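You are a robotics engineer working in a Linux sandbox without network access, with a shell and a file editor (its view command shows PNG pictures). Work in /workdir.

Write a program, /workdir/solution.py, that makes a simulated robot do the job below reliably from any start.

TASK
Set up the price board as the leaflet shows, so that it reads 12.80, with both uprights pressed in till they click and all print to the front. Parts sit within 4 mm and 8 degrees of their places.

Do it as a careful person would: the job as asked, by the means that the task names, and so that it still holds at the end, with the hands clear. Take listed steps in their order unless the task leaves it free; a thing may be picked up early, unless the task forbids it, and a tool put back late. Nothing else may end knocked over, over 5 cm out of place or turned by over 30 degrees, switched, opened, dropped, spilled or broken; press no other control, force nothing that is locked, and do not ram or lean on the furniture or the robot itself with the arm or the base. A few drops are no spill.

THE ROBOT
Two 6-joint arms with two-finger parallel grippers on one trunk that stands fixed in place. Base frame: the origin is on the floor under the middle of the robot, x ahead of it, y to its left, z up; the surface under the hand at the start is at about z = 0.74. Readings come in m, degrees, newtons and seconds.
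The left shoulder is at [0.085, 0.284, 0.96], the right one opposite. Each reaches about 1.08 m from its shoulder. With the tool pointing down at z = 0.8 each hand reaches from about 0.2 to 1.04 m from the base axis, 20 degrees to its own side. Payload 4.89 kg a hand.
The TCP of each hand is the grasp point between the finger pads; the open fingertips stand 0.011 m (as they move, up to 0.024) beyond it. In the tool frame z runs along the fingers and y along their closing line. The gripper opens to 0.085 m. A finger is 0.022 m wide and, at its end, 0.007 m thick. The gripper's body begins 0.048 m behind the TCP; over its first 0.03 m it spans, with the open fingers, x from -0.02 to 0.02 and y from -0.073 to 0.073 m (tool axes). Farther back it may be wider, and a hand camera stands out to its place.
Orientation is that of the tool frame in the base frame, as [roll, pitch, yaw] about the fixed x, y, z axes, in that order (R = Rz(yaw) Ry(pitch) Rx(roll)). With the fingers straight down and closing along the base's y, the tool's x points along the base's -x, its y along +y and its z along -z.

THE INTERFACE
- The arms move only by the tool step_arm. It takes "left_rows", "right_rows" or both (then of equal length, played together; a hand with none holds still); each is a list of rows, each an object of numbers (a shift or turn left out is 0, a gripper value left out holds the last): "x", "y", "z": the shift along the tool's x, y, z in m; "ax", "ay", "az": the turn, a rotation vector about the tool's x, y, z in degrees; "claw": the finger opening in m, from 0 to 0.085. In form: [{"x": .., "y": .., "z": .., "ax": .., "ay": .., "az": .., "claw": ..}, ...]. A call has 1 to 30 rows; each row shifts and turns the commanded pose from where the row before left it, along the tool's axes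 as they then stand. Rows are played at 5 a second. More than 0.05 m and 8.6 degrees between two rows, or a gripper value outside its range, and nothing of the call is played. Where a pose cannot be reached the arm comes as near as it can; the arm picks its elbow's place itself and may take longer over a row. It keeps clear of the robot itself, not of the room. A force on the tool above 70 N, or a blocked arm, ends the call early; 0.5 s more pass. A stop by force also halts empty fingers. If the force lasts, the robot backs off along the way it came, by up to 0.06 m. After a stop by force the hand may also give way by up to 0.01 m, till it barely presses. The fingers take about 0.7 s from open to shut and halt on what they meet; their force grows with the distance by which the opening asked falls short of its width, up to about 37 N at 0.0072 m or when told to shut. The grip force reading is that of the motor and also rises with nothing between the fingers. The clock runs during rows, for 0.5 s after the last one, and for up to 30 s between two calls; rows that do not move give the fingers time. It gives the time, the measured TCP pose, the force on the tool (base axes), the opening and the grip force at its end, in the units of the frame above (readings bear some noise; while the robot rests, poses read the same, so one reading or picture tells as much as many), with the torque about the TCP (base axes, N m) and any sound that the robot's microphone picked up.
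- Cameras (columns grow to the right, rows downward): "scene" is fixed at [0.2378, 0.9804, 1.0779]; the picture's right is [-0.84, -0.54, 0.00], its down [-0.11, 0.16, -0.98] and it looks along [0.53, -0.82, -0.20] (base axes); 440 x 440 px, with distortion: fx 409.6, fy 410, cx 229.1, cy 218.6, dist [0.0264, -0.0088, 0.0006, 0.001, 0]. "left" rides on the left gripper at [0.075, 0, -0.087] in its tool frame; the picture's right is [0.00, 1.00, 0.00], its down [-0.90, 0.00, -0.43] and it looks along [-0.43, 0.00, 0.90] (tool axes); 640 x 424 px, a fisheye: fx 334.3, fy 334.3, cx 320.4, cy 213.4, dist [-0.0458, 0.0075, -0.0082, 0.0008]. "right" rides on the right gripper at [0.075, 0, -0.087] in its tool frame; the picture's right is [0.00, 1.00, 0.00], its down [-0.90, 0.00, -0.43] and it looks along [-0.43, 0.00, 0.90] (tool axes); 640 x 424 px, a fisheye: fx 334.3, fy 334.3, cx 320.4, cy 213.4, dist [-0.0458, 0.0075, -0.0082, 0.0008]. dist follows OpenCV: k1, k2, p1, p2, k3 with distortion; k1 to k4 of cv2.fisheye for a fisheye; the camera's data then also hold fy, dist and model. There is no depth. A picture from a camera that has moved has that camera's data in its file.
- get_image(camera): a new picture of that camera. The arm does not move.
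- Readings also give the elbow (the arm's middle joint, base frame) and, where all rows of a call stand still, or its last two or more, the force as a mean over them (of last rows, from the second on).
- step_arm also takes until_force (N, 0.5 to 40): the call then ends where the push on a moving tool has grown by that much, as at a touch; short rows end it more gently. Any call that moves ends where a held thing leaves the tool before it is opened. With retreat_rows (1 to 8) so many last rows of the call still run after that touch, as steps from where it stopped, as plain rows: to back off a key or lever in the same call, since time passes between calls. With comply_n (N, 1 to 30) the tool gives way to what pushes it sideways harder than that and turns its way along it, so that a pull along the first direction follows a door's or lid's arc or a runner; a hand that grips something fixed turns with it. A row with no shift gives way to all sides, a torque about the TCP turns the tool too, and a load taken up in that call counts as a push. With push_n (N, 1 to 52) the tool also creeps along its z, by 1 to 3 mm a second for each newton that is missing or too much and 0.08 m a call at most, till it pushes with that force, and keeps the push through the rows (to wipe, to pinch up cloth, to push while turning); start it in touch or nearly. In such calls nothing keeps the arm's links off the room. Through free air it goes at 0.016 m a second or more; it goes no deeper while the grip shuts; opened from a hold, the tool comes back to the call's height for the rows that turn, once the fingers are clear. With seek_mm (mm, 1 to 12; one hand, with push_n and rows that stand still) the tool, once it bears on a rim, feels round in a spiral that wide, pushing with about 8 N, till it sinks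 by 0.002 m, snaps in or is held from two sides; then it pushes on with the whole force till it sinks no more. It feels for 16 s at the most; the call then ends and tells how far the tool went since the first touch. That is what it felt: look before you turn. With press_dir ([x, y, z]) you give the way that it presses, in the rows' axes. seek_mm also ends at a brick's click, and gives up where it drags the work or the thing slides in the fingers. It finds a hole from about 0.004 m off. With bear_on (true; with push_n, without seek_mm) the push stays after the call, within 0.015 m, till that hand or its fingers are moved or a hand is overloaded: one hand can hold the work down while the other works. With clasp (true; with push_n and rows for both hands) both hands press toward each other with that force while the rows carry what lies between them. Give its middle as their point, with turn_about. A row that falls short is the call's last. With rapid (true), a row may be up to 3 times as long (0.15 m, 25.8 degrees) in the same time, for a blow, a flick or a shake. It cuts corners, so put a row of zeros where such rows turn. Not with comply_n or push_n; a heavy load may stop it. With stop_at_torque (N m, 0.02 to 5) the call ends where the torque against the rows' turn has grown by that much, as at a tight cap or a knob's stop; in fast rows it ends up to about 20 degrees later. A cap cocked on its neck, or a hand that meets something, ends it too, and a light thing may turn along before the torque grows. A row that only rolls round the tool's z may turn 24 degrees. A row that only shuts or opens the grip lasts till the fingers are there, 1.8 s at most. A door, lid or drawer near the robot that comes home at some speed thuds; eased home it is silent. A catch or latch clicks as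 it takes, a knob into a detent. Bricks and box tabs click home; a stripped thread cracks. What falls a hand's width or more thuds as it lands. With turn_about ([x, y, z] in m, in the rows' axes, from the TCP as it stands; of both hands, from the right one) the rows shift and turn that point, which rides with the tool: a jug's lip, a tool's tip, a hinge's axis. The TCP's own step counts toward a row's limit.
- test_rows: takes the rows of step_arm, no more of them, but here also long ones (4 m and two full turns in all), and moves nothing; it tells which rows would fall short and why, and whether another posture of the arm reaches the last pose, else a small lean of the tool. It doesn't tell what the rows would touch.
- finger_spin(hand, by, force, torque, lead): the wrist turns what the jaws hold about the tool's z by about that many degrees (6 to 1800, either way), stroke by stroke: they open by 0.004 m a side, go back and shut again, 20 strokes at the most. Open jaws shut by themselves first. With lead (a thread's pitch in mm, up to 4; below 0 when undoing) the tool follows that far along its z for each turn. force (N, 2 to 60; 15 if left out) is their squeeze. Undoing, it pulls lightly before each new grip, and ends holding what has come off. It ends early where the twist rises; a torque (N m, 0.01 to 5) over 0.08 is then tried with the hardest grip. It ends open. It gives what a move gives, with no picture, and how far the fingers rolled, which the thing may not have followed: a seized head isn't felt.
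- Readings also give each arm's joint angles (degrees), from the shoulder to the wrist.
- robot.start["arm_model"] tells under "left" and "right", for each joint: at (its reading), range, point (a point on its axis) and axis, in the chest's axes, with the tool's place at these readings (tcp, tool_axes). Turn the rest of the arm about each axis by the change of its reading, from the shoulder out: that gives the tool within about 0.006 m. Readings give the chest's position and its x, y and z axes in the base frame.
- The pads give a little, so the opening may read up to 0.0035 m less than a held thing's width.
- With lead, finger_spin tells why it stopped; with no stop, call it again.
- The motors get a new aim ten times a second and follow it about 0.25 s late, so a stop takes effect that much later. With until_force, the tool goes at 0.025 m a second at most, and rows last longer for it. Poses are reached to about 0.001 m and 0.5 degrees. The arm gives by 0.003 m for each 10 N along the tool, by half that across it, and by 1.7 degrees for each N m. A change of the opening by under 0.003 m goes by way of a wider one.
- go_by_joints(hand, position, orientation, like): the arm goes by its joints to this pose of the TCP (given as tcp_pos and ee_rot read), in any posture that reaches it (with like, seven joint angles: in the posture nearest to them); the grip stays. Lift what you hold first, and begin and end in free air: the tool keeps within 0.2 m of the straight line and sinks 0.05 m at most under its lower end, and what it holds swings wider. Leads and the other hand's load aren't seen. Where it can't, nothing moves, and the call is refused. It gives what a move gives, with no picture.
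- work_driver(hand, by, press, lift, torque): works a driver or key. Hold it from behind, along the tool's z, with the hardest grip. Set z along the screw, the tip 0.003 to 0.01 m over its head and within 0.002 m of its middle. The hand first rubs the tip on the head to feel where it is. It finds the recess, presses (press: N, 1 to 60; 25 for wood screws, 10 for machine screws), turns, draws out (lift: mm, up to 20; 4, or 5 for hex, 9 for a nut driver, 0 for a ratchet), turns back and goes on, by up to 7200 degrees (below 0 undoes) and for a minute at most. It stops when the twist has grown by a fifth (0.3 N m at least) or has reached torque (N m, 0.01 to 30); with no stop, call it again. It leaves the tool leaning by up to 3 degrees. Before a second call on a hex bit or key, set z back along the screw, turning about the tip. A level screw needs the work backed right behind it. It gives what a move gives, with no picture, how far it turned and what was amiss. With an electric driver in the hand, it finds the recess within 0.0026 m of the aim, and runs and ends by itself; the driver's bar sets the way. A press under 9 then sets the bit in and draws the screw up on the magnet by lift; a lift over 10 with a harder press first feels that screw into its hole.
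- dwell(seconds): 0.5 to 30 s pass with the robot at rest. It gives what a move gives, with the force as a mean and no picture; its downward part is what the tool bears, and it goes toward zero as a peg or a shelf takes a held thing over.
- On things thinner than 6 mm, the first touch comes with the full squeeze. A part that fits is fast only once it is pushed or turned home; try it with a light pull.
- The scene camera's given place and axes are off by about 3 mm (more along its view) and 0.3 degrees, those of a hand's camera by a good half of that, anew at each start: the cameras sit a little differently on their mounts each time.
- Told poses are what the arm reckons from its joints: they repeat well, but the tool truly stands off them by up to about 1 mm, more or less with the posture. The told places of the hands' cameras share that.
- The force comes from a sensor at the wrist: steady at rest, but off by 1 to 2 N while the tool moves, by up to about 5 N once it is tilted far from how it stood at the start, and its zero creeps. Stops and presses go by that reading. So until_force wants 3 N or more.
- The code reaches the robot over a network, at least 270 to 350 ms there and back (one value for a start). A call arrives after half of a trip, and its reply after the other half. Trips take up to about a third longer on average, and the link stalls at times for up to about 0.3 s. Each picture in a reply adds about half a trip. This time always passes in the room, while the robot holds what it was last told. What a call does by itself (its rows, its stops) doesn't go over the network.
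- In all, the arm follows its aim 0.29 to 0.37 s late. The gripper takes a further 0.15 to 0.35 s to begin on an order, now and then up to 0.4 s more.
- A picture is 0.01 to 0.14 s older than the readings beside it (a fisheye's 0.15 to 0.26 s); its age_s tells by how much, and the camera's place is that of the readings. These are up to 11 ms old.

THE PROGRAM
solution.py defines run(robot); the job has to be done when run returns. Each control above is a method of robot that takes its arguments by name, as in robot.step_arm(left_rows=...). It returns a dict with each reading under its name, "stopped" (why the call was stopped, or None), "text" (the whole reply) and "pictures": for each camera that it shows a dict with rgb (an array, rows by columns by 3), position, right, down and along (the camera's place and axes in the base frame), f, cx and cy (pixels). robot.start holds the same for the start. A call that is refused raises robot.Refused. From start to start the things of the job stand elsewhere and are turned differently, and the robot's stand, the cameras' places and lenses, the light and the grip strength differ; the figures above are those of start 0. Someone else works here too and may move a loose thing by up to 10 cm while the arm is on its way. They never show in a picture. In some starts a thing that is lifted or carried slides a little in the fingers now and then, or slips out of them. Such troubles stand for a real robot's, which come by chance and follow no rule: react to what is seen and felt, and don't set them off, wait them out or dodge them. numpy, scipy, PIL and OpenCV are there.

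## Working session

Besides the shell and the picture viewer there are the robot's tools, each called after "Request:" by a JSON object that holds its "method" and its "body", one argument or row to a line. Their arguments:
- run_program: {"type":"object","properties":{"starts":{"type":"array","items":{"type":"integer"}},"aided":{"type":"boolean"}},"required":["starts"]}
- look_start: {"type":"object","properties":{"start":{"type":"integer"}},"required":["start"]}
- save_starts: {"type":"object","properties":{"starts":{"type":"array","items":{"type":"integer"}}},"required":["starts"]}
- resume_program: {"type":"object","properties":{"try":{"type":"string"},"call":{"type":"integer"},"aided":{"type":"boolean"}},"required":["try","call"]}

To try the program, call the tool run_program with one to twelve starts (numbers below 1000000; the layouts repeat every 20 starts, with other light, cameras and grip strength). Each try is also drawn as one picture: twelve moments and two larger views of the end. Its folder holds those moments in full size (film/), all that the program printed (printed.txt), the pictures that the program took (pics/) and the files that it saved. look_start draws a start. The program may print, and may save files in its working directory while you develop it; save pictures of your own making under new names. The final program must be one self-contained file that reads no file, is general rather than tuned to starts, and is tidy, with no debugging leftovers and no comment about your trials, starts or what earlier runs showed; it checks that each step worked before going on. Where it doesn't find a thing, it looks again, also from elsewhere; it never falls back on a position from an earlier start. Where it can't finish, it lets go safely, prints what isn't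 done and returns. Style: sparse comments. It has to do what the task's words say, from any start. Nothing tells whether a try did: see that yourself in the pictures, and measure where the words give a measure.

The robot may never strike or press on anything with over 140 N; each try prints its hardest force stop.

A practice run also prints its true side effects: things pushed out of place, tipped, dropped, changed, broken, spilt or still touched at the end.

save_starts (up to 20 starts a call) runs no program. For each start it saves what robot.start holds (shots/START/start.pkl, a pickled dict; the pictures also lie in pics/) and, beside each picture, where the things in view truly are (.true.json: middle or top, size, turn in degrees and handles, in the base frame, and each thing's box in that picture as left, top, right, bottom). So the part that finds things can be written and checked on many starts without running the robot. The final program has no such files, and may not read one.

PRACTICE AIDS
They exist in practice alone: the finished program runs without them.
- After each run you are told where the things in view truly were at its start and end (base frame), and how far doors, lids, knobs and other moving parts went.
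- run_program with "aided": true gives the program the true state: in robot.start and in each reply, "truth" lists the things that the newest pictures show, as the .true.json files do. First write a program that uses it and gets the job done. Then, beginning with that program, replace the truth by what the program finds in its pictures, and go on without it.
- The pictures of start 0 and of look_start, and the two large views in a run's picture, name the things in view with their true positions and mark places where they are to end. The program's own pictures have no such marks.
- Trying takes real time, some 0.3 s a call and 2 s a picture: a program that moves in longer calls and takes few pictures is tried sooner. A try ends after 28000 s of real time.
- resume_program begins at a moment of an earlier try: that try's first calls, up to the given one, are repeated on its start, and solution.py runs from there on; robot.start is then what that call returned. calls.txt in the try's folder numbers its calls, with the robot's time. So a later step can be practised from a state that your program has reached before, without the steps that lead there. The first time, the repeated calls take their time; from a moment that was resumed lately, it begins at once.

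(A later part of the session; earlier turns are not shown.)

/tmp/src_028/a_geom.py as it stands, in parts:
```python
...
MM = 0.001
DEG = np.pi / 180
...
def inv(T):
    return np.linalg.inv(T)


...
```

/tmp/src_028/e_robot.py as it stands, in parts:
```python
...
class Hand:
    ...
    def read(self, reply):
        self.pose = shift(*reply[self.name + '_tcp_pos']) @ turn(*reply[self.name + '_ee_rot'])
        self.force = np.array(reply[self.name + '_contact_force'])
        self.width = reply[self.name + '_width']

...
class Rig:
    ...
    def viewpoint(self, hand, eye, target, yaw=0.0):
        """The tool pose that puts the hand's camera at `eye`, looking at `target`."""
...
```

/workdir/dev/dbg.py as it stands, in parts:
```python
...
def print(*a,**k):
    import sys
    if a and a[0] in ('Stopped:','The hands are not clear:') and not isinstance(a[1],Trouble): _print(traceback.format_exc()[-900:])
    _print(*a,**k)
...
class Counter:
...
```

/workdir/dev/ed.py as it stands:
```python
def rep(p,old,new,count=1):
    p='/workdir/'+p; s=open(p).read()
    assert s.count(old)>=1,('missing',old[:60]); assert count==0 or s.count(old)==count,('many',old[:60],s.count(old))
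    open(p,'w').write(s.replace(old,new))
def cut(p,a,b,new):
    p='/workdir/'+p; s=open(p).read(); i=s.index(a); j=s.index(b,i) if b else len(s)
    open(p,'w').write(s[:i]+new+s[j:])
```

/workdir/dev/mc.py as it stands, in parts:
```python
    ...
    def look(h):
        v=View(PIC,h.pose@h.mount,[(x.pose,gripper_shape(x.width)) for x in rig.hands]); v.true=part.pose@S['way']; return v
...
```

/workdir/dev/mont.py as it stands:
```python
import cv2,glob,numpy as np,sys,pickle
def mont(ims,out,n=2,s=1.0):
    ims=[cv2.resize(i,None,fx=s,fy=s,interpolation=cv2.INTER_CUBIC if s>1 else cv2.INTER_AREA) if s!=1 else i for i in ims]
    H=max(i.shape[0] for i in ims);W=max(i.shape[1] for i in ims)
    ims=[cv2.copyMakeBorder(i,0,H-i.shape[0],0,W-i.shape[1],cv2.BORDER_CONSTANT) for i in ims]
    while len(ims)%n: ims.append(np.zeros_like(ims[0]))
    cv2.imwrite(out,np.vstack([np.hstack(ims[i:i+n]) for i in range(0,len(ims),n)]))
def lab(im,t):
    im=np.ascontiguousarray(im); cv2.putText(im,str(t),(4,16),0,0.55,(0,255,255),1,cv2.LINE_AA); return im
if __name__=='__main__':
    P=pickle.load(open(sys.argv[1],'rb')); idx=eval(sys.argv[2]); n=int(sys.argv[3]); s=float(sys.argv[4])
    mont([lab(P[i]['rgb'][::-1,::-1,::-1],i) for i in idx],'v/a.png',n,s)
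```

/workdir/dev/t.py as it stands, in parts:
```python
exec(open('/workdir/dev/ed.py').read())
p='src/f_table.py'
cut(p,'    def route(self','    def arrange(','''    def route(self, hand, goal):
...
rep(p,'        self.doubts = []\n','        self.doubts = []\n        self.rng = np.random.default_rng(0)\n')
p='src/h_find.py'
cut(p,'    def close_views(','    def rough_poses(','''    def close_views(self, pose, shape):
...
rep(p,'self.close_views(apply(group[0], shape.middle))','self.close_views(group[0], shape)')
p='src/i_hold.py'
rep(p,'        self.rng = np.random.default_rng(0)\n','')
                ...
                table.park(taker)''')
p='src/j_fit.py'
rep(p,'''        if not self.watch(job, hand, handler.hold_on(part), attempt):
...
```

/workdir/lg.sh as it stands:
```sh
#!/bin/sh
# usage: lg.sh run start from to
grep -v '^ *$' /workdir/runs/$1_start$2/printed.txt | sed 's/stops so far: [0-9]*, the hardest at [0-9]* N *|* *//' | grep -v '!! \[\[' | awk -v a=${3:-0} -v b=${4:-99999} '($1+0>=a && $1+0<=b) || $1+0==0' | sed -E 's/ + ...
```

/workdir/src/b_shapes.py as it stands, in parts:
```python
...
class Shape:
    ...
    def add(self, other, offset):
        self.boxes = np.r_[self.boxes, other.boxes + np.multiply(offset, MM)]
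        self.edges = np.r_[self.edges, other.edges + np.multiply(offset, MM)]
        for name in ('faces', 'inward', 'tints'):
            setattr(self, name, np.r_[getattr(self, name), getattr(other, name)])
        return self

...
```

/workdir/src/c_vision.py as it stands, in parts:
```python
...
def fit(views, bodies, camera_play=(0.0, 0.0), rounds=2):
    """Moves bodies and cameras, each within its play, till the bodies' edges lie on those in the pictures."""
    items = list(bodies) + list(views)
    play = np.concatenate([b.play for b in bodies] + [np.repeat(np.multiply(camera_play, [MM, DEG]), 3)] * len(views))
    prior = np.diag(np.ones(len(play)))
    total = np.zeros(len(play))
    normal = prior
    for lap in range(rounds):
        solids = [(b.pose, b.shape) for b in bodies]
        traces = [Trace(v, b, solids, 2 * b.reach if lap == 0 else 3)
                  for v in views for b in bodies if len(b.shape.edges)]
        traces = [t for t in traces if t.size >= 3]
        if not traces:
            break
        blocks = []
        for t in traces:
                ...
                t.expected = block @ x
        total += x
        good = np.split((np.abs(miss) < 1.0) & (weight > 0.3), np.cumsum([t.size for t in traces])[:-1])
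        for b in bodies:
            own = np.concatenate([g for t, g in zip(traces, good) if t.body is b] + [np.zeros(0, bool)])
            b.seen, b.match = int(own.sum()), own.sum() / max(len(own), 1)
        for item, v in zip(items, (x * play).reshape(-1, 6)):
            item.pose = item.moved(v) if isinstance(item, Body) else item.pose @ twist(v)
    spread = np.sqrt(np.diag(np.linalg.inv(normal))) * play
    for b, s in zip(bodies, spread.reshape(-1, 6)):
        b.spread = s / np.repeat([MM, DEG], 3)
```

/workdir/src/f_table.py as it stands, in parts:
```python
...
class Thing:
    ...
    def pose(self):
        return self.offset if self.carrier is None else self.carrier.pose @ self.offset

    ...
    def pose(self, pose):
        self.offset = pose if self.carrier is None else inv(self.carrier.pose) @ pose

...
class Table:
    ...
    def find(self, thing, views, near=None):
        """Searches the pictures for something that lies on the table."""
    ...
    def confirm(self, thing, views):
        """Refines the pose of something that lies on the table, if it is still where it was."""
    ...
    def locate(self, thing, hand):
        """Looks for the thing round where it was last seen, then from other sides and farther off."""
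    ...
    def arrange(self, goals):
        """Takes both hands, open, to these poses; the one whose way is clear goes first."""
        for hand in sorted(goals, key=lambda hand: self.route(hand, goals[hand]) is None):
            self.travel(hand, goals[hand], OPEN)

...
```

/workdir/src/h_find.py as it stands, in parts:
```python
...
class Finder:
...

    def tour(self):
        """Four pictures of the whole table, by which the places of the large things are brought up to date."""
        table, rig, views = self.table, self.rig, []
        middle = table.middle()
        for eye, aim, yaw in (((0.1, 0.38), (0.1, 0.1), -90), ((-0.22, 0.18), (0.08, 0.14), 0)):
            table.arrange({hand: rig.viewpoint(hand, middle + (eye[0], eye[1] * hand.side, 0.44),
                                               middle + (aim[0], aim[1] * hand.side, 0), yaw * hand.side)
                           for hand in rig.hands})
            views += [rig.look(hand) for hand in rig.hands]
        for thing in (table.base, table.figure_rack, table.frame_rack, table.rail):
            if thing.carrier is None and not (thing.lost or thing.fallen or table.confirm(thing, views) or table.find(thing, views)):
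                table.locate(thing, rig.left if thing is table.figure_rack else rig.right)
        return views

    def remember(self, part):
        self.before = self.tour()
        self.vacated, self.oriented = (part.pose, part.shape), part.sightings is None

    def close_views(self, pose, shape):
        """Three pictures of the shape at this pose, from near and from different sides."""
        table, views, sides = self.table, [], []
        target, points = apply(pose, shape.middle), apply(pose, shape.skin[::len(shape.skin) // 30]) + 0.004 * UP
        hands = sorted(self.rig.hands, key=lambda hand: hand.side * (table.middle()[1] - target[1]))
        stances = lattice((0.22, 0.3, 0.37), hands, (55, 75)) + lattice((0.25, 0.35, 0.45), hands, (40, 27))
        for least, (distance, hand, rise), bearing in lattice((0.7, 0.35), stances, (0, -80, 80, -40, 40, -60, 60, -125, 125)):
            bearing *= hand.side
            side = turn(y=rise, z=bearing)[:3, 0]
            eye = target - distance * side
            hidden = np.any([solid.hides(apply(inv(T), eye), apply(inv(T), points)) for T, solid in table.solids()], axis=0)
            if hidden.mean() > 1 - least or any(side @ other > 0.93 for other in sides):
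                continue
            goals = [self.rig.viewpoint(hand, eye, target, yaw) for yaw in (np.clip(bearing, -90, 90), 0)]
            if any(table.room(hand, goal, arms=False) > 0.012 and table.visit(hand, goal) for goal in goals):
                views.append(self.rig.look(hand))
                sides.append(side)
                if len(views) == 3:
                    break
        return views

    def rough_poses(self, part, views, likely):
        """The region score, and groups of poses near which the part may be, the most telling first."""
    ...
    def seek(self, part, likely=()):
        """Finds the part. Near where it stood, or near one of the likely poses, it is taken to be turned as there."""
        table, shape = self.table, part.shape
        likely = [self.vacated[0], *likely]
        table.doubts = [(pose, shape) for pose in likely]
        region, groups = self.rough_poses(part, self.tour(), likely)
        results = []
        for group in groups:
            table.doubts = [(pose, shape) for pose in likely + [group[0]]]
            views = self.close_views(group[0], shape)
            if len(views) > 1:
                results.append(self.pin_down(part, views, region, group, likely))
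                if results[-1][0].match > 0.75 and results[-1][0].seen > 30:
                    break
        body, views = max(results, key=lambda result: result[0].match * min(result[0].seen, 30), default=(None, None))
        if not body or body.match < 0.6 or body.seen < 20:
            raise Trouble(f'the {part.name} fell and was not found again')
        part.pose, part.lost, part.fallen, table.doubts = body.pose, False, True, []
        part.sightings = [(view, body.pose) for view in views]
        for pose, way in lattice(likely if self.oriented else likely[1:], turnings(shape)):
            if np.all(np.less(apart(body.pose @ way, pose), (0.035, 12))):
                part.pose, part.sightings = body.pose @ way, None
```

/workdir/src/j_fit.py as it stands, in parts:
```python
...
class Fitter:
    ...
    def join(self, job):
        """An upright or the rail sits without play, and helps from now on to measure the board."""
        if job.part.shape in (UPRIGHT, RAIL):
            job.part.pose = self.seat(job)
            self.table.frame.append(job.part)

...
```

```bash
cd /workdir && cat src/d_search.py src/d_wide.py
```

```text
# ---------------------------------------------------------------- finding things by their colours

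CELL = 0.004
TABLE_AREA = (0.32, 1.32), (-0.8, 0.8)


def ramp(value, zero, one):
    return np.clip((value - zero) / (one - zero), 0, 1)


def colour_maps(view, table):
    """For each colour a map from -1 (absent) to 1, measured against the table's colour; 0 behind the hands."""
    if hasattr(view, 'maps'):
        return view.maps
    h, w = view.rgb.shape[:2]
    coarse = np.stack(np.meshgrid(np.arange(1.5, w, 4), np.arange(1.5, h, 4)), -1)
    rays = view.rays(coarse).reshape(-1, 3)
    spots = view.pose[:3, 3] + rays * np.clip((table - view.pose[2, 3]) / np.minimum(rays[:, 2:], -1e-3), 0, 2)
    free = view.clear(spots).reshape(coarse.shape[:2])
    log = np.log(cv2.GaussianBlur(view.rgb, (0, 0), 0.7) + 8)
    ground = log[2::4, 2::4][free & ((spots[:, 0] > 0.5) & (spots[:, 0] < 1.15)).reshape(free.shape)]
    if len(ground) < 100:
        ground = log[2::4, 2::4].reshape(-1, 3)
    casts = np.ptp(ground - np.median(ground - ground.mean(1, keepdims=True), axis=0), axis=1)
    ground = ground[casts <= max(np.percentile(casts, 30), 0.2)]
    ground = ground[ground[:, 1] >= np.percentile(ground[:, 1], 90) - 0.35]
    r, g, b = np.moveaxis(log - np.median(ground, axis=0), -1, 0)
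    light = (r + g + b) / 3
    grey = ramp(np.maximum(np.abs(r - g), np.abs(r - b)), 0.42, 0.28)
    maps = dict(red=ramp(r - g, 0.5, 0.75) * ramp(g - b, 0.45, 0.3),
                orange=ramp(r - g, 0.4, 0.6) * ramp(g - b, 0.3, 0.45),
                yellow=ramp(g - b, 0.18, 0.42) * ramp(r - g, 0.55, 0.4),
                blue=ramp(b - r, 0.25, 0.45),
                dark=ramp(light, -0.4, -0.65) * grey,
                pale=ramp(light, -0.6, -0.4) * grey)
    free = cv2.erode(cv2.resize(free.astype(np.uint8), (w, h), interpolation=cv2.INTER_NEAREST), np.ones((7, 7)))
    view.maps = {name: ((2 * m - 1) * free).astype(np.float32) for name, m in maps.items()}
    view.free = free.astype(np.float32)
    return view.maps


def colour_at(views, table, colour, points):
    """The colour map's mean over the views at these points; 0 where none of them sees."""
    total, count = np.zeros(points.shape[:-1], np.float32), np.zeros(points.shape[:-1], np.float32)
    for view in views:
        layer = colour_maps(view, table)[colour]
        uv = view.project(points)
        u, v = np.moveaxis(np.clip(np.round(uv), 0, np.array(layer.shape[::-1]) - 1).astype(int), -1, 0)
        seen = view.inside(uv)
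        total += layer[v, u] * seen
        count += view.free[v, u] * seen
    return total / np.maximum(count, 1)


def search(views, table, pattern, yaws, near=None, radius=0.15, count=1):
    """The best (score, pose) pairs for a pattern: a list of (colour, weight, height, points), in mm."""
    area = TABLE_AREA if near is None else [span(c, 2 * radius + 0.4) for c in near[:2]]
    xs, ys = (np.arange(*limits, CELL) for limits in area)
    grid = np.stack(np.meshgrid(xs, ys, [table], indexing='ij'), -1)[:, :, 0]
    layers = {key: np.pad(colour_at(views, table, key[0], grid + UP * key[1] * MM), 60)
              for key in {(colour, height) for colour, _, height, _ in pattern}}
    scores = np.zeros((len(yaws), len(xs), len(ys)), np.float32)
    for score, yaw in zip(scores, yaws):
        for colour, weight, height, points in pattern:
            cells = np.round(np.array(points) * MM @ turn(z=yaw)[:2, :2].T / CELL).astype(int) + 60
            part = sum(layers[colour, height][i:i + len(xs), j:j + len(ys)] for i, j in cells)
            score += part * (weight / len(points))
    scores /= sum(abs(part[1]) for part in pattern)
    if near is not None:
        scores[:, np.linalg.norm(grid[..., :2] - near[:2], axis=-1) > radius] = -1
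    found = []
    for _ in range(count):
        k, i, j = np.unravel_index(scores.argmax(), scores.shape)
        k0, i0, j0 = max(k - 3, 0), max(i - 6, 0), max(j - 6, 0)
        peak = np.maximum(scores[k0:k + 4, i0:i + 7, j0:j + 7] - scores[k, i, j] + 0.03, 0)
        dk, di, dj = np.tensordot(np.indices(peak.shape), peak, 3) / peak.sum()
        yaw = yaws[k0] + dk * (yaws[1] - yaws[0])
        found.append((float(scores[k, i, j]), planar(xs[i0] + di * CELL, ys[j0] + dj * CELL, yaw, table)))
        scores[:, max(i - 15, 0):i + 16, max(j - 15, 0):j + 16] = -1
    return found


def frame_points(half_x, half_y):
    t = np.linspace(-0.95, 0.95, 9)
    return lattice(t * half_x, (-half_y, half_y)) + lattice((-half_x, half_x), t * half_y)


BASE_PATTERN = [('red', 3, 30, lattice(np.linspace(-120, 120, 15), (-45, -35))),
                ('red', -1, 30, lattice(np.linspace(-110, 110, 7), (-70, -12))),
                ('red', -0.5, 30, lattice((-138, 138), (-44, -36))),
                ('dark', 2, 12, lattice(np.linspace(-126, 126, 9), (0, 30, 57))),
                ('dark', -1, 12, frame_points(147, 77))]
FRAME_RACK_PATTERN = [('blue', 2, 8, frame_points(134, 139)), ('blue', -2, 8, frame_points(148, 153)),
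                      ('blue', 1, 8, lattice(np.linspace(-100, 100, 5), (-75, -15, 70)))]
FIGURE_RACK_PATTERN = [('yellow', 1, z, [(x + dx, y) for x, y in RACK_PLACES[:6] for dx in (-16, 16)])
                       for z in (30, 45, 60, 73)]
FIGURE_RACK_PATTERN += [('yellow', -0.5, 73, [(x + dx, y + 16) for x, y in RACK_PLACES[:6] for dx in (-12, 12)]),
                        ('orange', 0.7, 45, lattice((-12, 12), (70,))), ('orange', 0.3, 90, lattice((-8, 8), (70,)))]
RAIL_PATTERN = [('dark', 3, 24, lattice(np.linspace(-122, 122, 15), (-7, 7))),
                ('dark', -2, 24, lattice(np.linspace(-120, 120, 9), (-34, 34))),
                ('dark', -0.6, 24, lattice((-144, 144), (-4, 4)))]



# ---------------------------------------------------------------- wide searches for a part that has slid or fallen

def depth_map(view, solids):
    """The distance to the nearest of the (pose, shape) solids at each pixel; infinite where there is none."""
    h, w = view.rgb.shape[:2]
    rays = view.rays(np.stack(np.meshgrid(np.arange(0.5, w, 2), np.arange(0.5, h, 2)), -1)).reshape(-1, 3)
    depth = np.full(len(rays), np.inf, np.float32)
    for pose, shape in solids:
        eye, local = apply(inv(pose), view.pose[:3, 3]), rays @ pose[:3, :3] + 1e-12
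        for box in shape.boxes - eye:
            middle, radius = box.mean(0), np.linalg.norm(box[1] - box[0]) / 2
            limit = middle @ middle - radius ** 2
            near = np.flatnonzero(local @ middle > (np.sqrt(limit) if limit > 0 else -np.inf))
            t = box[:, None] / local[near]
            enter, leave = t.min(0).max(1), t.max(0).min(1)
            hit = (enter < leave) & (enter > 0)
            depth[near[hit]] = np.minimum(depth[near[hit]], enter[hit])
    return cv2.resize(depth.reshape(h // 2, w // 2), (w, h), interpolation=cv2.INTER_NEAREST)


class Probe:
    """A view with the distance to what is known at each pixel."""

    def __init__(self, view, solids):
        self.view, self.eye = view, view.pose[:3, 3]
        self.depth = depth_map(view, view.screens + list(solids))

    def pixels(self, points, slack=0.004):
        """Row and column of each point, and whether it can be seen."""
        uv = self.view.project(points)
        u, v = np.moveaxis(np.clip(np.round(uv), 0, np.array(self.depth.shape[::-1]) - 1).astype(int), -1, 0)
        return uv, (v, u), self.view.inside(uv) & (np.linalg.norm(points - self.eye, axis=-1) < self.depth[v, u] + slack)


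def carry(poses, vectors, w=1):
    """Points (w = 1) or directions (w = 0) as they lie at each of the poses."""
    return vectors @ poses[:, :3, :3].transpose(0, 2, 1) + w * poses[:, None, :3, 3]


def random_turns(count, rng):
    poses = np.tile(np.eye(4), (count, 1, 1))
    poses[:, :3, :3] = Rotation.from_quat(rng.normal(size=(count, 4))).as_matrix()
    return poses


def scatter(poses, spread, pivot, rng):
    """Each pose shifted and turned about the pivot at random (mm and degrees)."""
    v = rng.normal(size=(len(poses), 6)) * spread * np.repeat([MM, DEG], 3)
    moves = np.tile(np.eye(4), (len(poses), 1, 1))
    moves[:, :3, :3], moves[:, :3, 3] = Rotation.from_rotvec(v[:, 3:]).as_matrix(), v[:, :3]
    return poses @ shift(*pivot) @ moves @ shift(*-pivot)


def climb(score, poses, spread, pivot, keep=40, laps=10, tries=20):
    """The best poses climb the score by shrinking random steps. Returns scores and poses, best first."""
    rng = np.random.default_rng(0)
    scores = np.concatenate([score(poses[i:i + 1000]) for i in range(0, len(poses), 1000)])
    for lap in range(laps):
        order = np.argsort(-scores)[:keep if lap < laps // 2 else max(keep // 3, 1)]
        scores, poses = scores[order], poses[order]
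        trials = scatter(np.repeat(poses, tries, axis=0), np.multiply(spread, 0.8 ** lap), pivot, rng)
        results = score(trials).reshape(-1, tries)
        best = results.argmax(1) + tries * np.arange(len(poses))
        better = results.max(1) > scores
        scores[better], poses[better] = results.max(1)[better], trials[best][better]
    order = np.argsort(-scores)
    return scores[order], poses[order]


def edge_scorer(probes, shape, blur=1.4):
    """A function that rates poses by how much of the shape's outline lies on edges in the pictures."""
    lengths = np.linalg.norm(shape.edges[:, 1] - shape.edges[:, 0], axis=1)
    counts = np.clip(np.round(lengths / 0.006), 1, 10).astype(int)
    edge = np.repeat(np.arange(len(counts)), counts)
    along = np.concatenate([(np.arange(n) + 0.5) / n for n in counts])[:, None]
    ways = (shape.edges[:, 1] - shape.edges[:, 0])[edge]
    points, steps = shape.edges[edge, 0] + along * ways, ways / counts[edge, None]
    inwards, firsts, slopes = 0.3 * MM * shape.inward[edge], np.cumsum(counts) - counts, []
    for probe in probes:
        smooth = cv2.GaussianBlur(probe.view.rgb, (0, 0), blur)
        level = 25 + cv2.GaussianBlur(smooth.mean(2), (0, 0), 8)
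        slopes.append(np.stack(np.gradient(smooth, axis=(1, 0)), -1) / level[..., None, None])

    def score(poses):
        world, total = carry(poses, points), np.zeros(len(poses))
        for probe, slope in zip(probes, slopes):
            uv, index, seen = probe.pixels(world)
            to_eye = np.einsum('nji,nj->ni', poses[:, :3, :3], probe.eye - poses[:, :3, 3])[:, None] - points
            facing = np.einsum('mfc,nmc->nmf', shape.faces[edge], to_eye)
            way, inward = (probe.view.project(world + carry(poses, v, 0)) - uv for v in (0.1 * steps, inwards))
            length = np.linalg.norm(way, axis=-1) + 1e-9
            way /= length[..., None]
            normal = way[..., ::-1] * [-1, 1]
            normal *= np.sign((normal * inward).sum(-1) + 1e-12)[..., None]
            across, lengthwise = (np.einsum('nmcd,nmd->nmc', slope[index], v) for v in (normal, way))
            tinted = shape.tints[edge].any(1) & ~(facing > 0).all(-1)
            contrast = np.where(tinted, (across * shape.tints[edge]).sum(-1), np.abs(across).mean(-1))
            contrast = np.maximum(contrast - 1.5 * np.abs(lengthwise).mean(-1), 0)
            weight = 10 * length * (seen & (facing >= 0).any(-1))
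            shown, worth = (np.add.reduceat(v, firsts, axis=1) for v in (weight, weight * contrast / (contrast + 0.02)))
            total += (np.sqrt(shown) * (worth / (shown + 1e-9) - 0.4)).sum(1)
        return total
    return score


def print_scorer(probes, marks, near):
    """A function that rates poses round `near` by how well the pictures show the printed marks, up to 1 for each."""
    rng, samples = np.random.default_rng(0), []
    for mark in marks:
        points = rng.choice(mark.points, 200)
        kernel = np.exp(-0.5 * (cdist(points, mark.points) / 0.002) ** 2)
        samples.append((points, mark.normal, kernel @ mark.shades / kernel.sum(1, keepdims=True)))
    blurs = [0.0023 * probe.view.focal[0] / np.linalg.norm(near[:3, 3] - probe.eye) for probe in probes]
    images = [np.log(cv2.GaussianBlur(probe.view.rgb, (0, 0), blur) + 15) for probe, blur in zip(probes, blurs)]

    def score(poses):
        total = np.zeros(len(poses))
        for (probe, image), (points, normal, wanted) in lattice(zip(probes, images), samples):
            to_eye = probe.eye - carry(poses, points.mean(0)[None])[:, 0]
            facing = dot(poses[:, :3, :3] @ normal, to_eye) > 0.3 * np.linalg.norm(to_eye, axis=1)
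            _, index, seen = probe.pixels(carry(poses[facing], points))
            weight = np.sqrt(seen / np.maximum(seen.sum(1, keepdims=True), 1))[..., None]
            shading = np.linalg.qr(weight * (points + normal))[0]
            a, b = (v - shading @ (shading.transpose(0, 2, 1) @ v) for v in (weight * wanted, weight * image[index]))
            aa, ab, bb = (dot(u, v).sum(1) for u, v in ((a, a), (a, b), (b, b)))
            total[facing] += seen.mean(1) * np.maximum(ab, 0) ** 2 / ((aa + 0.02) * (bb + 0.09 * aa + 1e-6))
        return total
    return score


def part_scorer(probes, part, near):
    """A function that rates a part's poses round `near` by its outline and its print."""
    edges, prints = edge_scorer(probes, part.shape), print_scorer(probes, part.prints(), near)
    ways = turnings(part.shape) if part.lost or part.sightings is not None else [np.eye(4)]
    return lambda poses: edges(poses) + 40 * np.max([prints(poses @ way) for way in ways], axis=0)


def slide_search(probes, part):
    """The pose of a held part that may have slid and turned between the pads."""
    rng, tool, centre = np.random.default_rng(0), part.carrier.pose, np.zeros(3)
    looks = part_scorer(probes, part, part.pose)

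    def score(tools):
        poses = tools @ part.offset
        palm, pads = part.shape.distance(carry(inv(poses) @ tool, np.array([(0, 0, -0.044), (0, 0, 0.006)]))).T
        return looks(poses) - 100 * ((palm < 0) | (pads > 0.02))

    down = tool[:3, :3] @ (-tool[2, :3] * (1, 0, 1))
    drops = np.array([shift(*down * drop) @ tool for drop in np.linspace(0, sag(tool, part.pose, part.shape), 800)])
    starts = np.vstack([tool[None], scatter(drops, (3, 0, 3, 0, 3, 0), centre, rng)]
                       + [scatter(np.tile(tool, (2000, 1, 1)), spread, centre, rng)
                          for spread in ((12, 0, 16, 0, 14, 0), (130 * part.shape.size.max(), 0, 12, 0, 4, 0))])
    return climb(score, starts, (4, 0.4, 4, 0, 3, 0), centre, keep=24)[1][0] @ part.offset


def covered(view, pose, shape):
    """1 at the pixels on and next to the shape at this pose, else 0."""
    return cv2.dilate(np.isfinite(depth_map(view, [(pose, shape)])).astype(np.float32), np.ones((7, 7)))


def change_map(probe, before, table, vacated):
    """From -1 where a picture is as before to 1 where it has changed; 0 where the part or its shadow was before."""
    view, (pose, shape) = probe.view, vacated
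    h, w = view.rgb.shape[:2]
    rays = view.rays(np.stack(np.meshgrid(np.arange(w), np.arange(h)), -1))
    depth = np.minimum(probe.depth, np.clip((table - probe.eye[2]) / np.minimum(rays[..., 2], -1e-3), 0, 2))
    spots = probe.eye + rays * depth[..., None]
    old = before.sample(before.project(spots))
    new, old = (np.log(cv2.GaussianBlur(np.maximum(image, 0), (0, 0), 1.0) + 15) for image in (view.rgb, old))
    new -= np.median((new - old)[::4, ::4], axis=(0, 1))
    square = np.ones((3, 3))
    step = np.maximum(new - cv2.dilate(old, square), 0) - np.maximum(cv2.erode(old, square) - new, 0)
    light, grey = step.mean(2), ramp(np.ptp(step, axis=2), 0.14, 0.07)
    shadow = grey * ramp(light, -0.8, -0.6) * (light < 0)
    lifted = ramp(np.ptp(step, axis=2) - 0.4 * light, 0.1, 0.04) * (light > 0) * (shape.distance(apply(inv(pose), spots)) < 0.07)
    changed = ramp(np.abs(step).max(2), 0.025, 0.11) * (1 - 0.35 * shadow - 0.5 * lifted)
    return ((2 * changed - 1) * (1 - covered(view, pose, shape))).astype(np.float32)


def region_scorer(probes, changes, shape):
    """A function that rates poses by how much of the shape falls on what has changed: about 1 for each view."""
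    points, normals, areas = shape.patches(max(0.008, shape.size.max() / 18))
    areas = areas / np.prod(np.sort(shape.size)[1:]) * 0.5 ** 2

    def score(poses):
        world, ways, total = carry(poses, points), carry(poses, normals, 0), np.zeros(len(poses))
        for probe, change in zip(probes, changes):
            _, index, seen = probe.pixels(world)
            to_eye = probe.eye - world
            cover = areas * np.maximum((ways * to_eye).sum(-1), 0) / np.linalg.norm(to_eye, axis=-1) ** 3
            total += (cover * seen * change[index]).sum(1)
        return total
    return score


def fallen_poses(probes, changes, shape, table, allowed, rng, count=6000):
    """Random poses of the shape, most of them lying flat, at spots that have changed in several views."""
    spots = [np.zeros((0, 3))]
    smooth = [cv2.blur(change, (5, 5)) for change in changes]
    for probe, change in zip(probes, smooth):
        pixels = np.argwhere(change > 0.1)[:, ::-1]
        if len(pixels):
            rays = probe.view.rays(rng.choice(pixels, 6000))
            heights = np.minimum(rng.exponential(rng.choice((0.015, 0.1), len(rays))), 0.3)
            spots.append(probe.eye + rays * ((table + heights - probe.eye[2]) / np.minimum(rays[:, 2], -0.1))[:, None])
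    spots = np.vstack(spots)
    spots = spots[allowed(spots)]
    if not len(spots):
        return np.zeros((0, 4, 4))
    votes = sum(change[index] * seen for change, (_, index, seen) in zip(smooth, (p.pixels(spots) for p in probes)))
    spots = spots[np.argsort(-votes)[:1500]]
    sides = [T for T in Rotation.create_group('O').as_matrix() if np.abs(T[2]) @ shape.size < 0.03]
    lying = Rotation.from_rotvec(np.outer(rng.uniform(0, 2 * np.pi, count), UP)).as_matrix() @ rng.choice(sides, count)
    poses = random_turns(count, rng)
    poses[::2, :3, :3] = lying[::2]
    inner = shape.middle + shape.size * rng.uniform(-0.4, 0.4, (count, 3))
    poses[:, :3, 3] = rng.choice(spots, count) - np.einsum('nij,nj->ni', poses[:, :3, :3], inner)
    return poses


def support_scorer(solids, shape, table):
    """A function that gives, for poses of the shape, minus the mm by which it floats or sinks into something."""
    points = shape.skin[np.linspace(0, len(shape.skin) - 1, 60).astype(int)]
    points = np.vstack([points] + [lattice(*box.T) for box in shape.boxes])

    def score(poses):
        world = carry(poses, points)
        least = world[..., 2].min(1) - table
        for pose, solid in solids:
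            least = np.minimum(least, solid.distance(apply(inv(pose), world)).min(1))
        return -np.maximum(np.abs(least / MM - 0.5) - 1, 0)
    return score


def shades(view, points):
    """The log colours at these points, smoothed over about a millimetre."""
    blur = 1.2 * MM * view.focal[0] / np.linalg.norm(points.reshape(-1, 3).mean(0) - view.pose[:3, 3])
    return np.log(np.maximum(view.sample(view.project(points), cv2.GaussianBlur(view.rgb, (0, 0), blur)), 0) + 15)


def likeness(mark, view, pose):
    """How well the picture shows the mark on a part at this pose, up to 1; None if that face can't be seen."""
    to_eye = apply(inv(pose), view.pose[:3, 3]) - mark.points.mean(0)
    seen = view.clear(apply(pose, mark.points))
    if mark.normal @ to_eye < 0.4 * np.linalg.norm(to_eye) or seen.mean() < 0.5:
        return None
    points, size = mark.points[seen], np.ptp(mark.points, axis=0)
    waves = np.array(lattice(*[np.arange(1 + int(s / 0.01)) / max(s, MM) for s in size]))
    shading = np.cos(np.pi * waves * (points - mark.points.min(0))[:, None]).prod(2)
    detail = np.linalg.pinv(shading, 1e-3)
    slips = np.array(lattice(*[(0,) if k else (-2, -1, 0, 1, 2) for k in mark.normal])) * MM
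    found = shades(view, apply(pose, points + slips[:, None]))
    found = found - shading @ (detail @ found)
    if mark.shades is None:
        return 1 - 0.03 / (found.std((1, 2)).min() + 0.03)
    wanted = mark.shades[seen] - shading @ (detail @ mark.shades[seen])
    spread = wanted.std() * np.hypot(found.std((1, 2)), 0.3 * wanted.std())
    return max(((wanted * found).mean((1, 2)) / (spread + 1e-9)).max(), 0.0)
```

```bash
cd /workdir && cat > /tmp/p.py <<'E'
exec(open('/workdir/dev/ed.py').read())
H,F,T,D,B='src/i_hold.py','src/j_fit.py','src/f_table.py','src/h_find.py','src/b_shapes.py'
cut(D,"    def tour(self):","    def close_views(",'''    def tour(self):
        views, middle = [], self.table.middle()
        for eye, aim, yaw in (((0.1, 0.38), (0.1, 0.1), -90), ((-0.22, 0.18), (0.08, 0.14), 0)):
            self.table.arrange({hand: self.rig.viewpoint(hand, middle + (eye[0], eye[1] * hand.side, 0.44),
                                                         middle + (aim[0], aim[1] * hand.side, 0), yaw * hand.side)
                                for hand in self.rig.hands})
            views += [self.rig.look(hand) for hand in self.rig.hands]
        return views

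    def refresh(self, views):
        """Brings the places of the large things up to date. Gives those that were not made out."""
        table = self.table
        return [thing for thing in (table.base, table.figure_rack, table.frame_rack, table.rail)
                if not (thing.carrier or thing.lost or thing.fallen)
                and not (table.confirm(thing, views) or table.find(thing, views, thing.pose[:3, 3]))]

    def remember(self, part):
        self.before = self.tour()
        for thing in self.refresh(self.before):
            self.table.locate(thing, self.rig.left if thing is self.table.figure_rack else self.rig.right)
        self.vacated, self.oriented = (part.pose, part.shape), part.sightings is None

''')
rep(D,"""        region, groups = self.rough_poses(part, self.tour(), likely)
""","""        views = self.tour()
        self.refresh(views)
        region, groups = self.rough_poses(part, views, likely)
""")
C='src/c_vision.py'
rep(C,"""    spread = np.sqrt(np.diag(np.linalg.inv(normal))) * play
    for b, s in zip(bodies, spread.reshape(-1, 6)):
        b.spread = s / np.repeat([MM, DEG], 3)
""","")
rep(C,"    normal = prior\n","")
s=open('/workdir/dev/e13.py').read()
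E
python3 /tmp/p.py; grep -n "spread" dev/dbg.py src/*.py | grep -v "d_wide" | head; ./mk.sh e13
```

```text
(no output)
```

Request:
{"method": "resume_program", "body": {
  "try": "027_start28",
  "call": 360
}}

```text
start 28: the program ran to its end; ended at 1195 s after 166 calls; force stops 0; side effects: none; picture: runs/031_start28/film.png
truly, at the start (base frame, m): price board base middle [0.802, 0.097, 0.764], turned -82.0 degrees; figure one tile middle [0.684, 0.337, 0.783], turned -98.0 degrees; figure two tile middle [0.782, 0.39, 0.783], turned -98.0 degrees; figure eight tile middle [0.702, 0.467, 0.783], turned -98.0 degrees; figure zero tile middle [0.791, 0.455, 0.783], turned -98.0 degrees; unit tile middle [0.862, 0.313, 0.783], turned -98.0 degrees; name panel middle [0.83, -0.225, 0.785], turned -90.0 degrees; offer panel middle [0.755, -0.225, 0.768], turned -90.0 degrees; top rail middle [0.692, -0.225, 0.759], turned -90.0 degrees; star flash middle [0.871, 0.378, 0.795], turned -98.0 degrees; grooved upright middle [0.907, -0.175, 0.85], turned -90.0 degrees; grooved upright middle [0.907, -0.275, 0.85], turned -90.0 degrees; figure seven tile middle [0.693, 0.402, 0.783], turned -98.0 degrees; figure four tile middle [0.773, 0.325, 0.783], turned -98.0 degrees; figure rack middle [0.802, 0.387, 0.752], turned -98.0 degrees
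truly, at the end (base frame, m): price board base middle [0.745, 0.097, 0.764], turned -88.0 degrees; figure one tile middle [0.702, 0.194, 0.789], turned -88.0 degrees; figure two tile middle [0.704, 0.148, 0.789], turned -88.0 degrees; figure eight tile middle [0.705, 0.093, 0.789], turned -88.0 degrees; figure zero tile middle [0.706, 0.046, 0.789], turned -88.0 degrees; unit tile middle [0.707, -0.002, 0.789], turned -88.0 degrees; name panel middle [0.779, 0.099, 0.861], turned -88.0 degrees; offer panel middle [0.78, 0.098, 0.918], turned -88.0 degrees; top rail middle [0.779, 0.099, 0.951], turned -88.0 degrees; star flash middle [0.779, 0.099, 0.99], turned -88.0 degrees; grooved upright middle [0.783, -0.014, 0.856], turned -89.0 degrees; grooved upright middle [0.777, 0.21, 0.856], turned -88.0 degrees; figure seven tile middle [0.692, 0.402, 0.783], turned -98.0 degrees
t [-0.1 0.6 6.0 0.2 0.4 -0.3]
1163   bring -5 True [-0.1 0.3 0.4 0.3 0.0 0.3]
1169   sight #60 ba 0.83/257 st 0.68/17 L0.93  at [-0.1 1.8 0.2 0.1 0.2 0.3]
1186 final un 0.86/2.8 ti 0.71/0.3 ti 0.60/0.5 ti 0.74/0.6 ti 0.68/0.7 na 0.93/2.0 of 1.00/2.3 st 0.66/0.5
[]
1194 cpu 49
```

```bash
cd /workdir && ./lg.sh 031 28 | head -40
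```

```text
offer panel [702.8 -229.9 750.8]
 801 NUDGE
 808 push right [0.1 -0.2 -1.0] asked [0.0 0.0 -50.0] went [0.0 -0.2 -43.4] z 752.1 [0.7 0.0 0.8] True
 813 push right [0.1 -0.2 -1.0] asked [0.0 37.0 0.0] went [0.2 36.7 0.2] z 753.1 [0.1 -0.1 -0.7] False
 855 pin #4 of 1.00/187 region 2.54 2.25 [722.8 -200.2 750.8]
 855 found [722.8 -200.2 750.8] up [-0.0, 1.0, -0.01] 16s
 855 moved [-0. 29.7 0.1]
 855 PART offer panel call 19
 882 CLEAR RAIL (-7,)
 917 close True right w 23.9/24.0 c y d [0.0 0.0 -1.0] [0.0 0.0 35.0] world [0.0 0.0 -1.0] off [-0.1 -0.4 -0.1]
 934 rail at [0.5 -7.4 5.8]
 969 close True right w 40.1/40.0 feels c z d [0.0 -1.0 0.0] [0.0 21.1 20.0] world [-0.0 0.0 -1.0] off [0.5 -0.5 1.4]
 971 recognise 0 [[], [0.15, 0.09, 0.04], [], [0.75, 0.82, 0.79]]
 985 meet 16 4 [(array([709.7, 20.1, 965.9]), array([-0.3, -0.1, -1. ])), (array([663.3, -30.1, 875.2]), array([1. , 0. , -0.3]))] 0s
 985 held #22 of 0.96/78 L0.64 [-1.0 -0.5 0.4 0.2 0.1 0.0]
 995 close True left w 4.0/4.0 c y d [0.0 0.0 -1.0] [-45.0 0.0 53.2] world [-0.3 -0.1 -1.0] off [-0.6 0.9 -0.1]
1011 sight #24 ba 0.77/153 of 0.86/55 L0.84 at [0.2 0.0 107.8 0.4 -0.8 0.2]
1016 sight #26 ba 0.77/159 of 0.95/88 L0.85 at [0.6 0.7 69.4 -0.1 -0.1 0.2]
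1023 sight #28 ba 0.84/165 of 0.89/93 L0.86 at [0.1 0.1 47.5 0.8 0.0 -0.1]
1028 sight #30 ba 0.76/142 of 0.89/85 L0.82 at [-0.0 -0.2 26.0 0.2 -0.1 -0.1]
1034 bring -5 True [-0.2 0.1 1.1 -0.1 0.2 0.3]
1040 sight #32 ba 0.80/163 of 0.96/112 L0.83 at [-0.2 -0.6 1.6 -0.2 0.2 0.1]
1040 PART top rail call 93
1073 close True right w 23.9/24.0 c y d [0.3 0.0 -1.0] [-3.6 0.0 30.0] world [-0.0 0.3 -1.0] off [0.1 -1.1 -0.7]
1081 sight #39 ba 0.79/108 to 1.00/93 L0.71 at [-0.9 -1.1 62.1 -0.2 0.1 -0.6]
1086 sight #41 ba 0.72/99 to 0.97/106 L0.72 at [1.2 -2.3 28.4 0.4 -0.3 0.5]
1089 sight #43 ba 0.75/106 to 0.96/104 L0.71 at [0.2 -0.3 27.3 0.2 0.0 -0.0]
1096 sight #45 ba 0.70/97 to 0.92/97 L0.71 at [-1.0 1.4 3.8 0.1 0.1 -0.1]
1100 bring -5 True [-0.9 0.5 0.8 0.0 0.1 -0.2]
1105 sight #47 ba 0.77/99 to 0.99/148 L0.74 at [-0.9 0.6 1.0 0.1 -0.1 -0.1]
1105 PART star call 127
1139 close True left w 2.9/3.0 c y d [0.0 0.0 -1.0] [0.0 0.0 75.1] world [-0.0 0.0 -1.0] off [0.1 0.1 -0.2]
1146 sight #54 ba 0.86/241 st 0.69/22 L0.83 at [0.0 -0.2 70.0 0.1 0.5 -0.3]
1152 sight #56 ba 0.88/255 st 0.67/22 L0.88 at [0.9 -0.4 27.9 0.1 -0.5 0.2]
1159 sight #58 ba 0.80/231 st 0.67/16 L0.87 at [-0.1 0.6 6.0 0.2 0.4 -0.3]
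1163 bring -5 True [-0.1 0.3 0.4 0.3 0.0 0.3]
1169 sight #60 ba 0.83/257 st 0.68/17 L0.93 at [-0.1 1.8 0.2 0.1 0.2 0.3]
1186 final un 0.86/2.8 ti 0.71/0.3 ti 0.60/0.5 ti 0.74/0.6 ti 0.68/0.7 na 0.93/2.0 of 1.00/2.3 st 0.66/0.5
[]
1194 cpu 49
```

```bash
cd /workdir && python3 - <<'E'
import glob,re,ast,collections
for i,f in enumerate(sorted(glob.glob('src/*.py'))):
    s=open(f).read().strip('\n'); s=re.sub(r'\n{4,}','\n\n\n',s)
    open(f,'w').write(('\n\n' if i else '')+s+'\n')
src=''.join(open(f).read() for f in sorted(glob.glob('src/*.py')))
t=ast.parse(src); words=collections.Counter(re.findall(r'\w+',src))
defs=set()
for n in ast.walk(t):
    if isinstance(n,(ast.FunctionDef,ast.ClassDef)): defs.add(n.name)
    if isinstance(n,ast.Name) and isinstance(n.ctx,ast.Store): defs.add(n.id)
    if isinstance(n,ast.Attribute) and isinstance(n.ctx,ast.Store): defs.add(n.attr)
print([d for d in defs if words[d]<2])
loads={n.attr for n in ast.walk(t) if isinstance(n,ast.Attribute) and isinstance(n.ctx,ast.Load)}
print('attrs never read',{n.attr for n in ast.walk(t) if isinstance(n,ast.Attribute) and isinstance(n.ctx,ast.Store)}-loads)
for fn in ast.walk(t):
    if isinstance(fn,ast.FunctionDef):
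        st={n.id for n in ast.walk(fn) if isinstance(n,ast.Name) and isinstance(n.ctx,ast.Store)}|{a.arg for a in fn.args.args}
        ld={n.id for n in ast.walk(fn) if isinstance(n,ast.Name) and isinstance(n.ctx,ast.Load)}
        u=st-ld-{'_','self'}
        if u: print(fn.name,u)
import builtins
names={n.id for n in ast.walk(t) if isinstance(n,ast.Name) and isinstance(n.ctx,ast.Load)}
known=defs|set(dir(builtins))|{a.arg for n in ast.walk(t) if isinstance(n,ast.arguments) for a in n.args+n.kwonlyargs+[x for x in (n.vararg,n.kwarg) if x]}|{a.asname or a.name for n in ast.walk(t) if isinstance(n,(ast.Import,ast.ImportFrom)) for a in n.names}|{n.name for n in ast.walk(t) if isinstance(n,ast.ExceptHandler)}
print('undefined',names-known)
E
awk 'length>125{print FILENAME":"FNR": "length}' src/*.py
```

```text
['run']
attrs never read {'along'}
search {'score'}
undefined set()
src/d_wide.py:177: 129
src/e_robot.py:142: 128
src/f_table.py:97: 128
src/f_table.py:245: 130
src/f_table.py:248: 128
src/f_table.py:268: 128
src/g_base.py:99: 129
src/h_find.py:40: 127
src/h_find.py:63: 129
src/h_find.py:68: 139
src/h_find.py:72: 133
src/i_hold.py:24: 134
src/i_hold.py:44: 126
src/i_hold.py:108: 127
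src/i_hold.py:310: 126
src/j_fit.py:64: 130
src/j_fit.py:100: 134
src/j_fit.py:213: 130
src/j_fit.py:230: 127
src/j_fit.py:305: 128
```

```bash
cd /workdir && awk 'length>120{print FILENAME":"FNR":"$0}' src/*.py | sed 's/src\///' | cut -c1-175; grep -n "\.along" src/*.py dev/vis.py | cut -c1-140
```

```text
d_wide.py:34:        return uv, (v, u), self.view.inside(uv) & (np.linalg.norm(points - self.eye, axis=-1) < self.depth[v, u] + slack)
d_wide.py:177:    lifted = ramp(np.ptp(step, axis=2) - 0.4 * light, 0.1, 0.04) * (light > 0) * (shape.distance(apply(inv(pose), spots)) < 0.07)
e_robot.py:127:        self.clicked |= any('heard' in line and ('snap' in line or 'click' in line) for line in reply['text'].split('\n'))
e_robot.py:142:            self.take(self.robot.step_arm(**{hand.name + '_rows': hand.rows(path) for hand, path in played.items()}, **options))
f_table.py:97:        return (points[..., 0] > self.edge - 0.01) & (points[..., 0] < 1.2) & (np.abs(points[..., 1] - self.middle()[1]) < 0.62)
f_table.py:172:        body = Body(self.laden(thing), thing.pose, ON_TABLE, inv(thing.pose) @ shift(*apply(thing.pose, thing.shape.middle)))
f_table.py:245:            if roomy < min(room, 0.015) or step[2, 3] > 1.3 or not self.passable(hand, [way[-1], step], min(room, 0.015) - 0.002):
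f_table.py:248:            rest, room = min(others, key=lambda other: np.dot(apart(step, other[0][-1]), (1, 0.003)) - 10 * min(other[1], 0.02))
f_table.py:268:        if not way and not other.holds and not self.parked(other) and self.drive(other, self.route(other, self.parking(other))):
g_base.py:28:    """The base is too heavy to lift by one hand, so it is dragged, and turned with the open fingers astride its strip."""
g_base.py:99:            yield lever / 40 + (x * way[0] + y * way[1] < -60) + abs(tilt) / 40, tips @ shift(z=-tip_depth(width)), width + 0.024
g_base.py:111:        options = [(cost + 0.2 * (self.base.pose @ grip)[0, 0] - hand.side * (self.base.pose @ grip)[1, 3], hand, grip, claw)
h_find.py:40:        for least, (distance, hand, rise), bearing in lattice((0.7, 0.35), stances, (0, -80, 80, -40, 40, -60, 60, -125, 125)):
h_find.py:44:            hidden = np.any([solid.hides(apply(inv(T), eye), apply(inv(T), points)) for T, solid in table.solids()], axis=0)
h_find.py:63:            rest, starts = region_scorer(probes, changes, shape), fallen_poses(probes, changes, shape, table.z, table.holds, rng)
h_find.py:68:                changes = [change - np.maximum(change, 0) * covered(probe.view, poses[0], shape) for probe, change in zip(probes, changes)]
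h_find.py:72:            scores, poses = climb(lambda P: edges(P) + 10 * region(P) + 0.3 * above(P).clip(-1, 0), starts, 2.5, shape.middle, 15, 8)
i_hold.py:24:    for box, (a, u, v), side, tilt in lattice(shape.boxes, itertools.permutations(range(3)), (1, -1), (0, -15, 15, -30, 30, -48, 48)):
i_hold.py:44:                cost = size[a] / 0.03 + lever / 0.025 + (lever / 0.07) ** 2 + 3 * (1 - np.sqrt(touch.mean())) + abs(tilt) / 90
i_hold.py:108:        """(hand, grip, opening) to take the part with, the best first; `merit(hand, grip)` gives (cost, check) for its use."""
i_hold.py:151:        leans = sorted(self.table.rng.uniform((-55, -55, -180), (55, 55, 180), (1200, 3)), key=lambda a: np.hypot(*a[:2]))
i_hold.py:275:                    way = table.passable(taker, path, 0.002, width=taker.claw, but=[part]) and table.route(taker, path[1])
i_hold.py:292:        scores = [[likeness(mark, view, pose @ way) for mark in part.marks for view, pose in part.sightings] for way in ways]
i_hold.py:310:                frame = shift(*points.mean(0)) @ twist(np.r_[0, 0, 0, Rotation.align_vectors([-normal], [UP])[0].as_rotvec()])
i_hold.py:312:                hidden = gripper_shape(held.width).hides(apply(inv(held.pose), camera[:3, 3]), apply(inv(held.pose), points))
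j_fit.py:54:                    part.marks = [Mark(points[seen], np.array([0, -1, 0]), shades(view, apply(part.pose, points[seen])))]
j_fit.py:64:        scores = np.array([[np.corrcoef(np.exp(-cdist(mark.points[:, ::2] / MM, line).min(1) ** 2 / 12), -mark.shades[:, 1])[0, 1]
j_fit.py:100:        return strain(hand, tool), lambda: self.table.passable(hand, path, need, width=grip.width + 0.014, but=[job.part], arms=False)
j_fit.py:213:        tools = [shift(*top) @ turn(z=yaw_of(table.base.pose) + yaw) @ DOWN @ shift(z=-tip_depth(0)) for yaw in (0, 180, 90, -90)]
j_fit.py:230:            seen = not presses and self.sight(job) or any(self.watch(job, hand, None, k) and self.sight(job) for k in range(2))
j_fit.py:305:            return 0, lambda: table.passable(hand, [at(z=z) @ tool for z in (3, 50)], 0.001, width=0.04, but=[rail], arms=False)
j_fit.py:335:        bodies = {job.part: Body(job.part.shape, job.part.pose, (1.5,) * 6, reach=4) for job in jobs if job.part.prints()}
j_fit.py:360:        self.rig.go(part.carrier, shift(z=table.z - part.carrier.aim[2, 3]) @ part.carrier.aim, step=0.005, until_force=6)
src/c_vision.py:96:        self.edge, self.along, self.local = self.edge[ok], along[ok, 2], local[ok, 2]
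dev/vis.py:68:                P=s.edges[t.edge,0]*(1-t.along[:,None])+s.edges[t.edge,1]*t.along[:,None]
```

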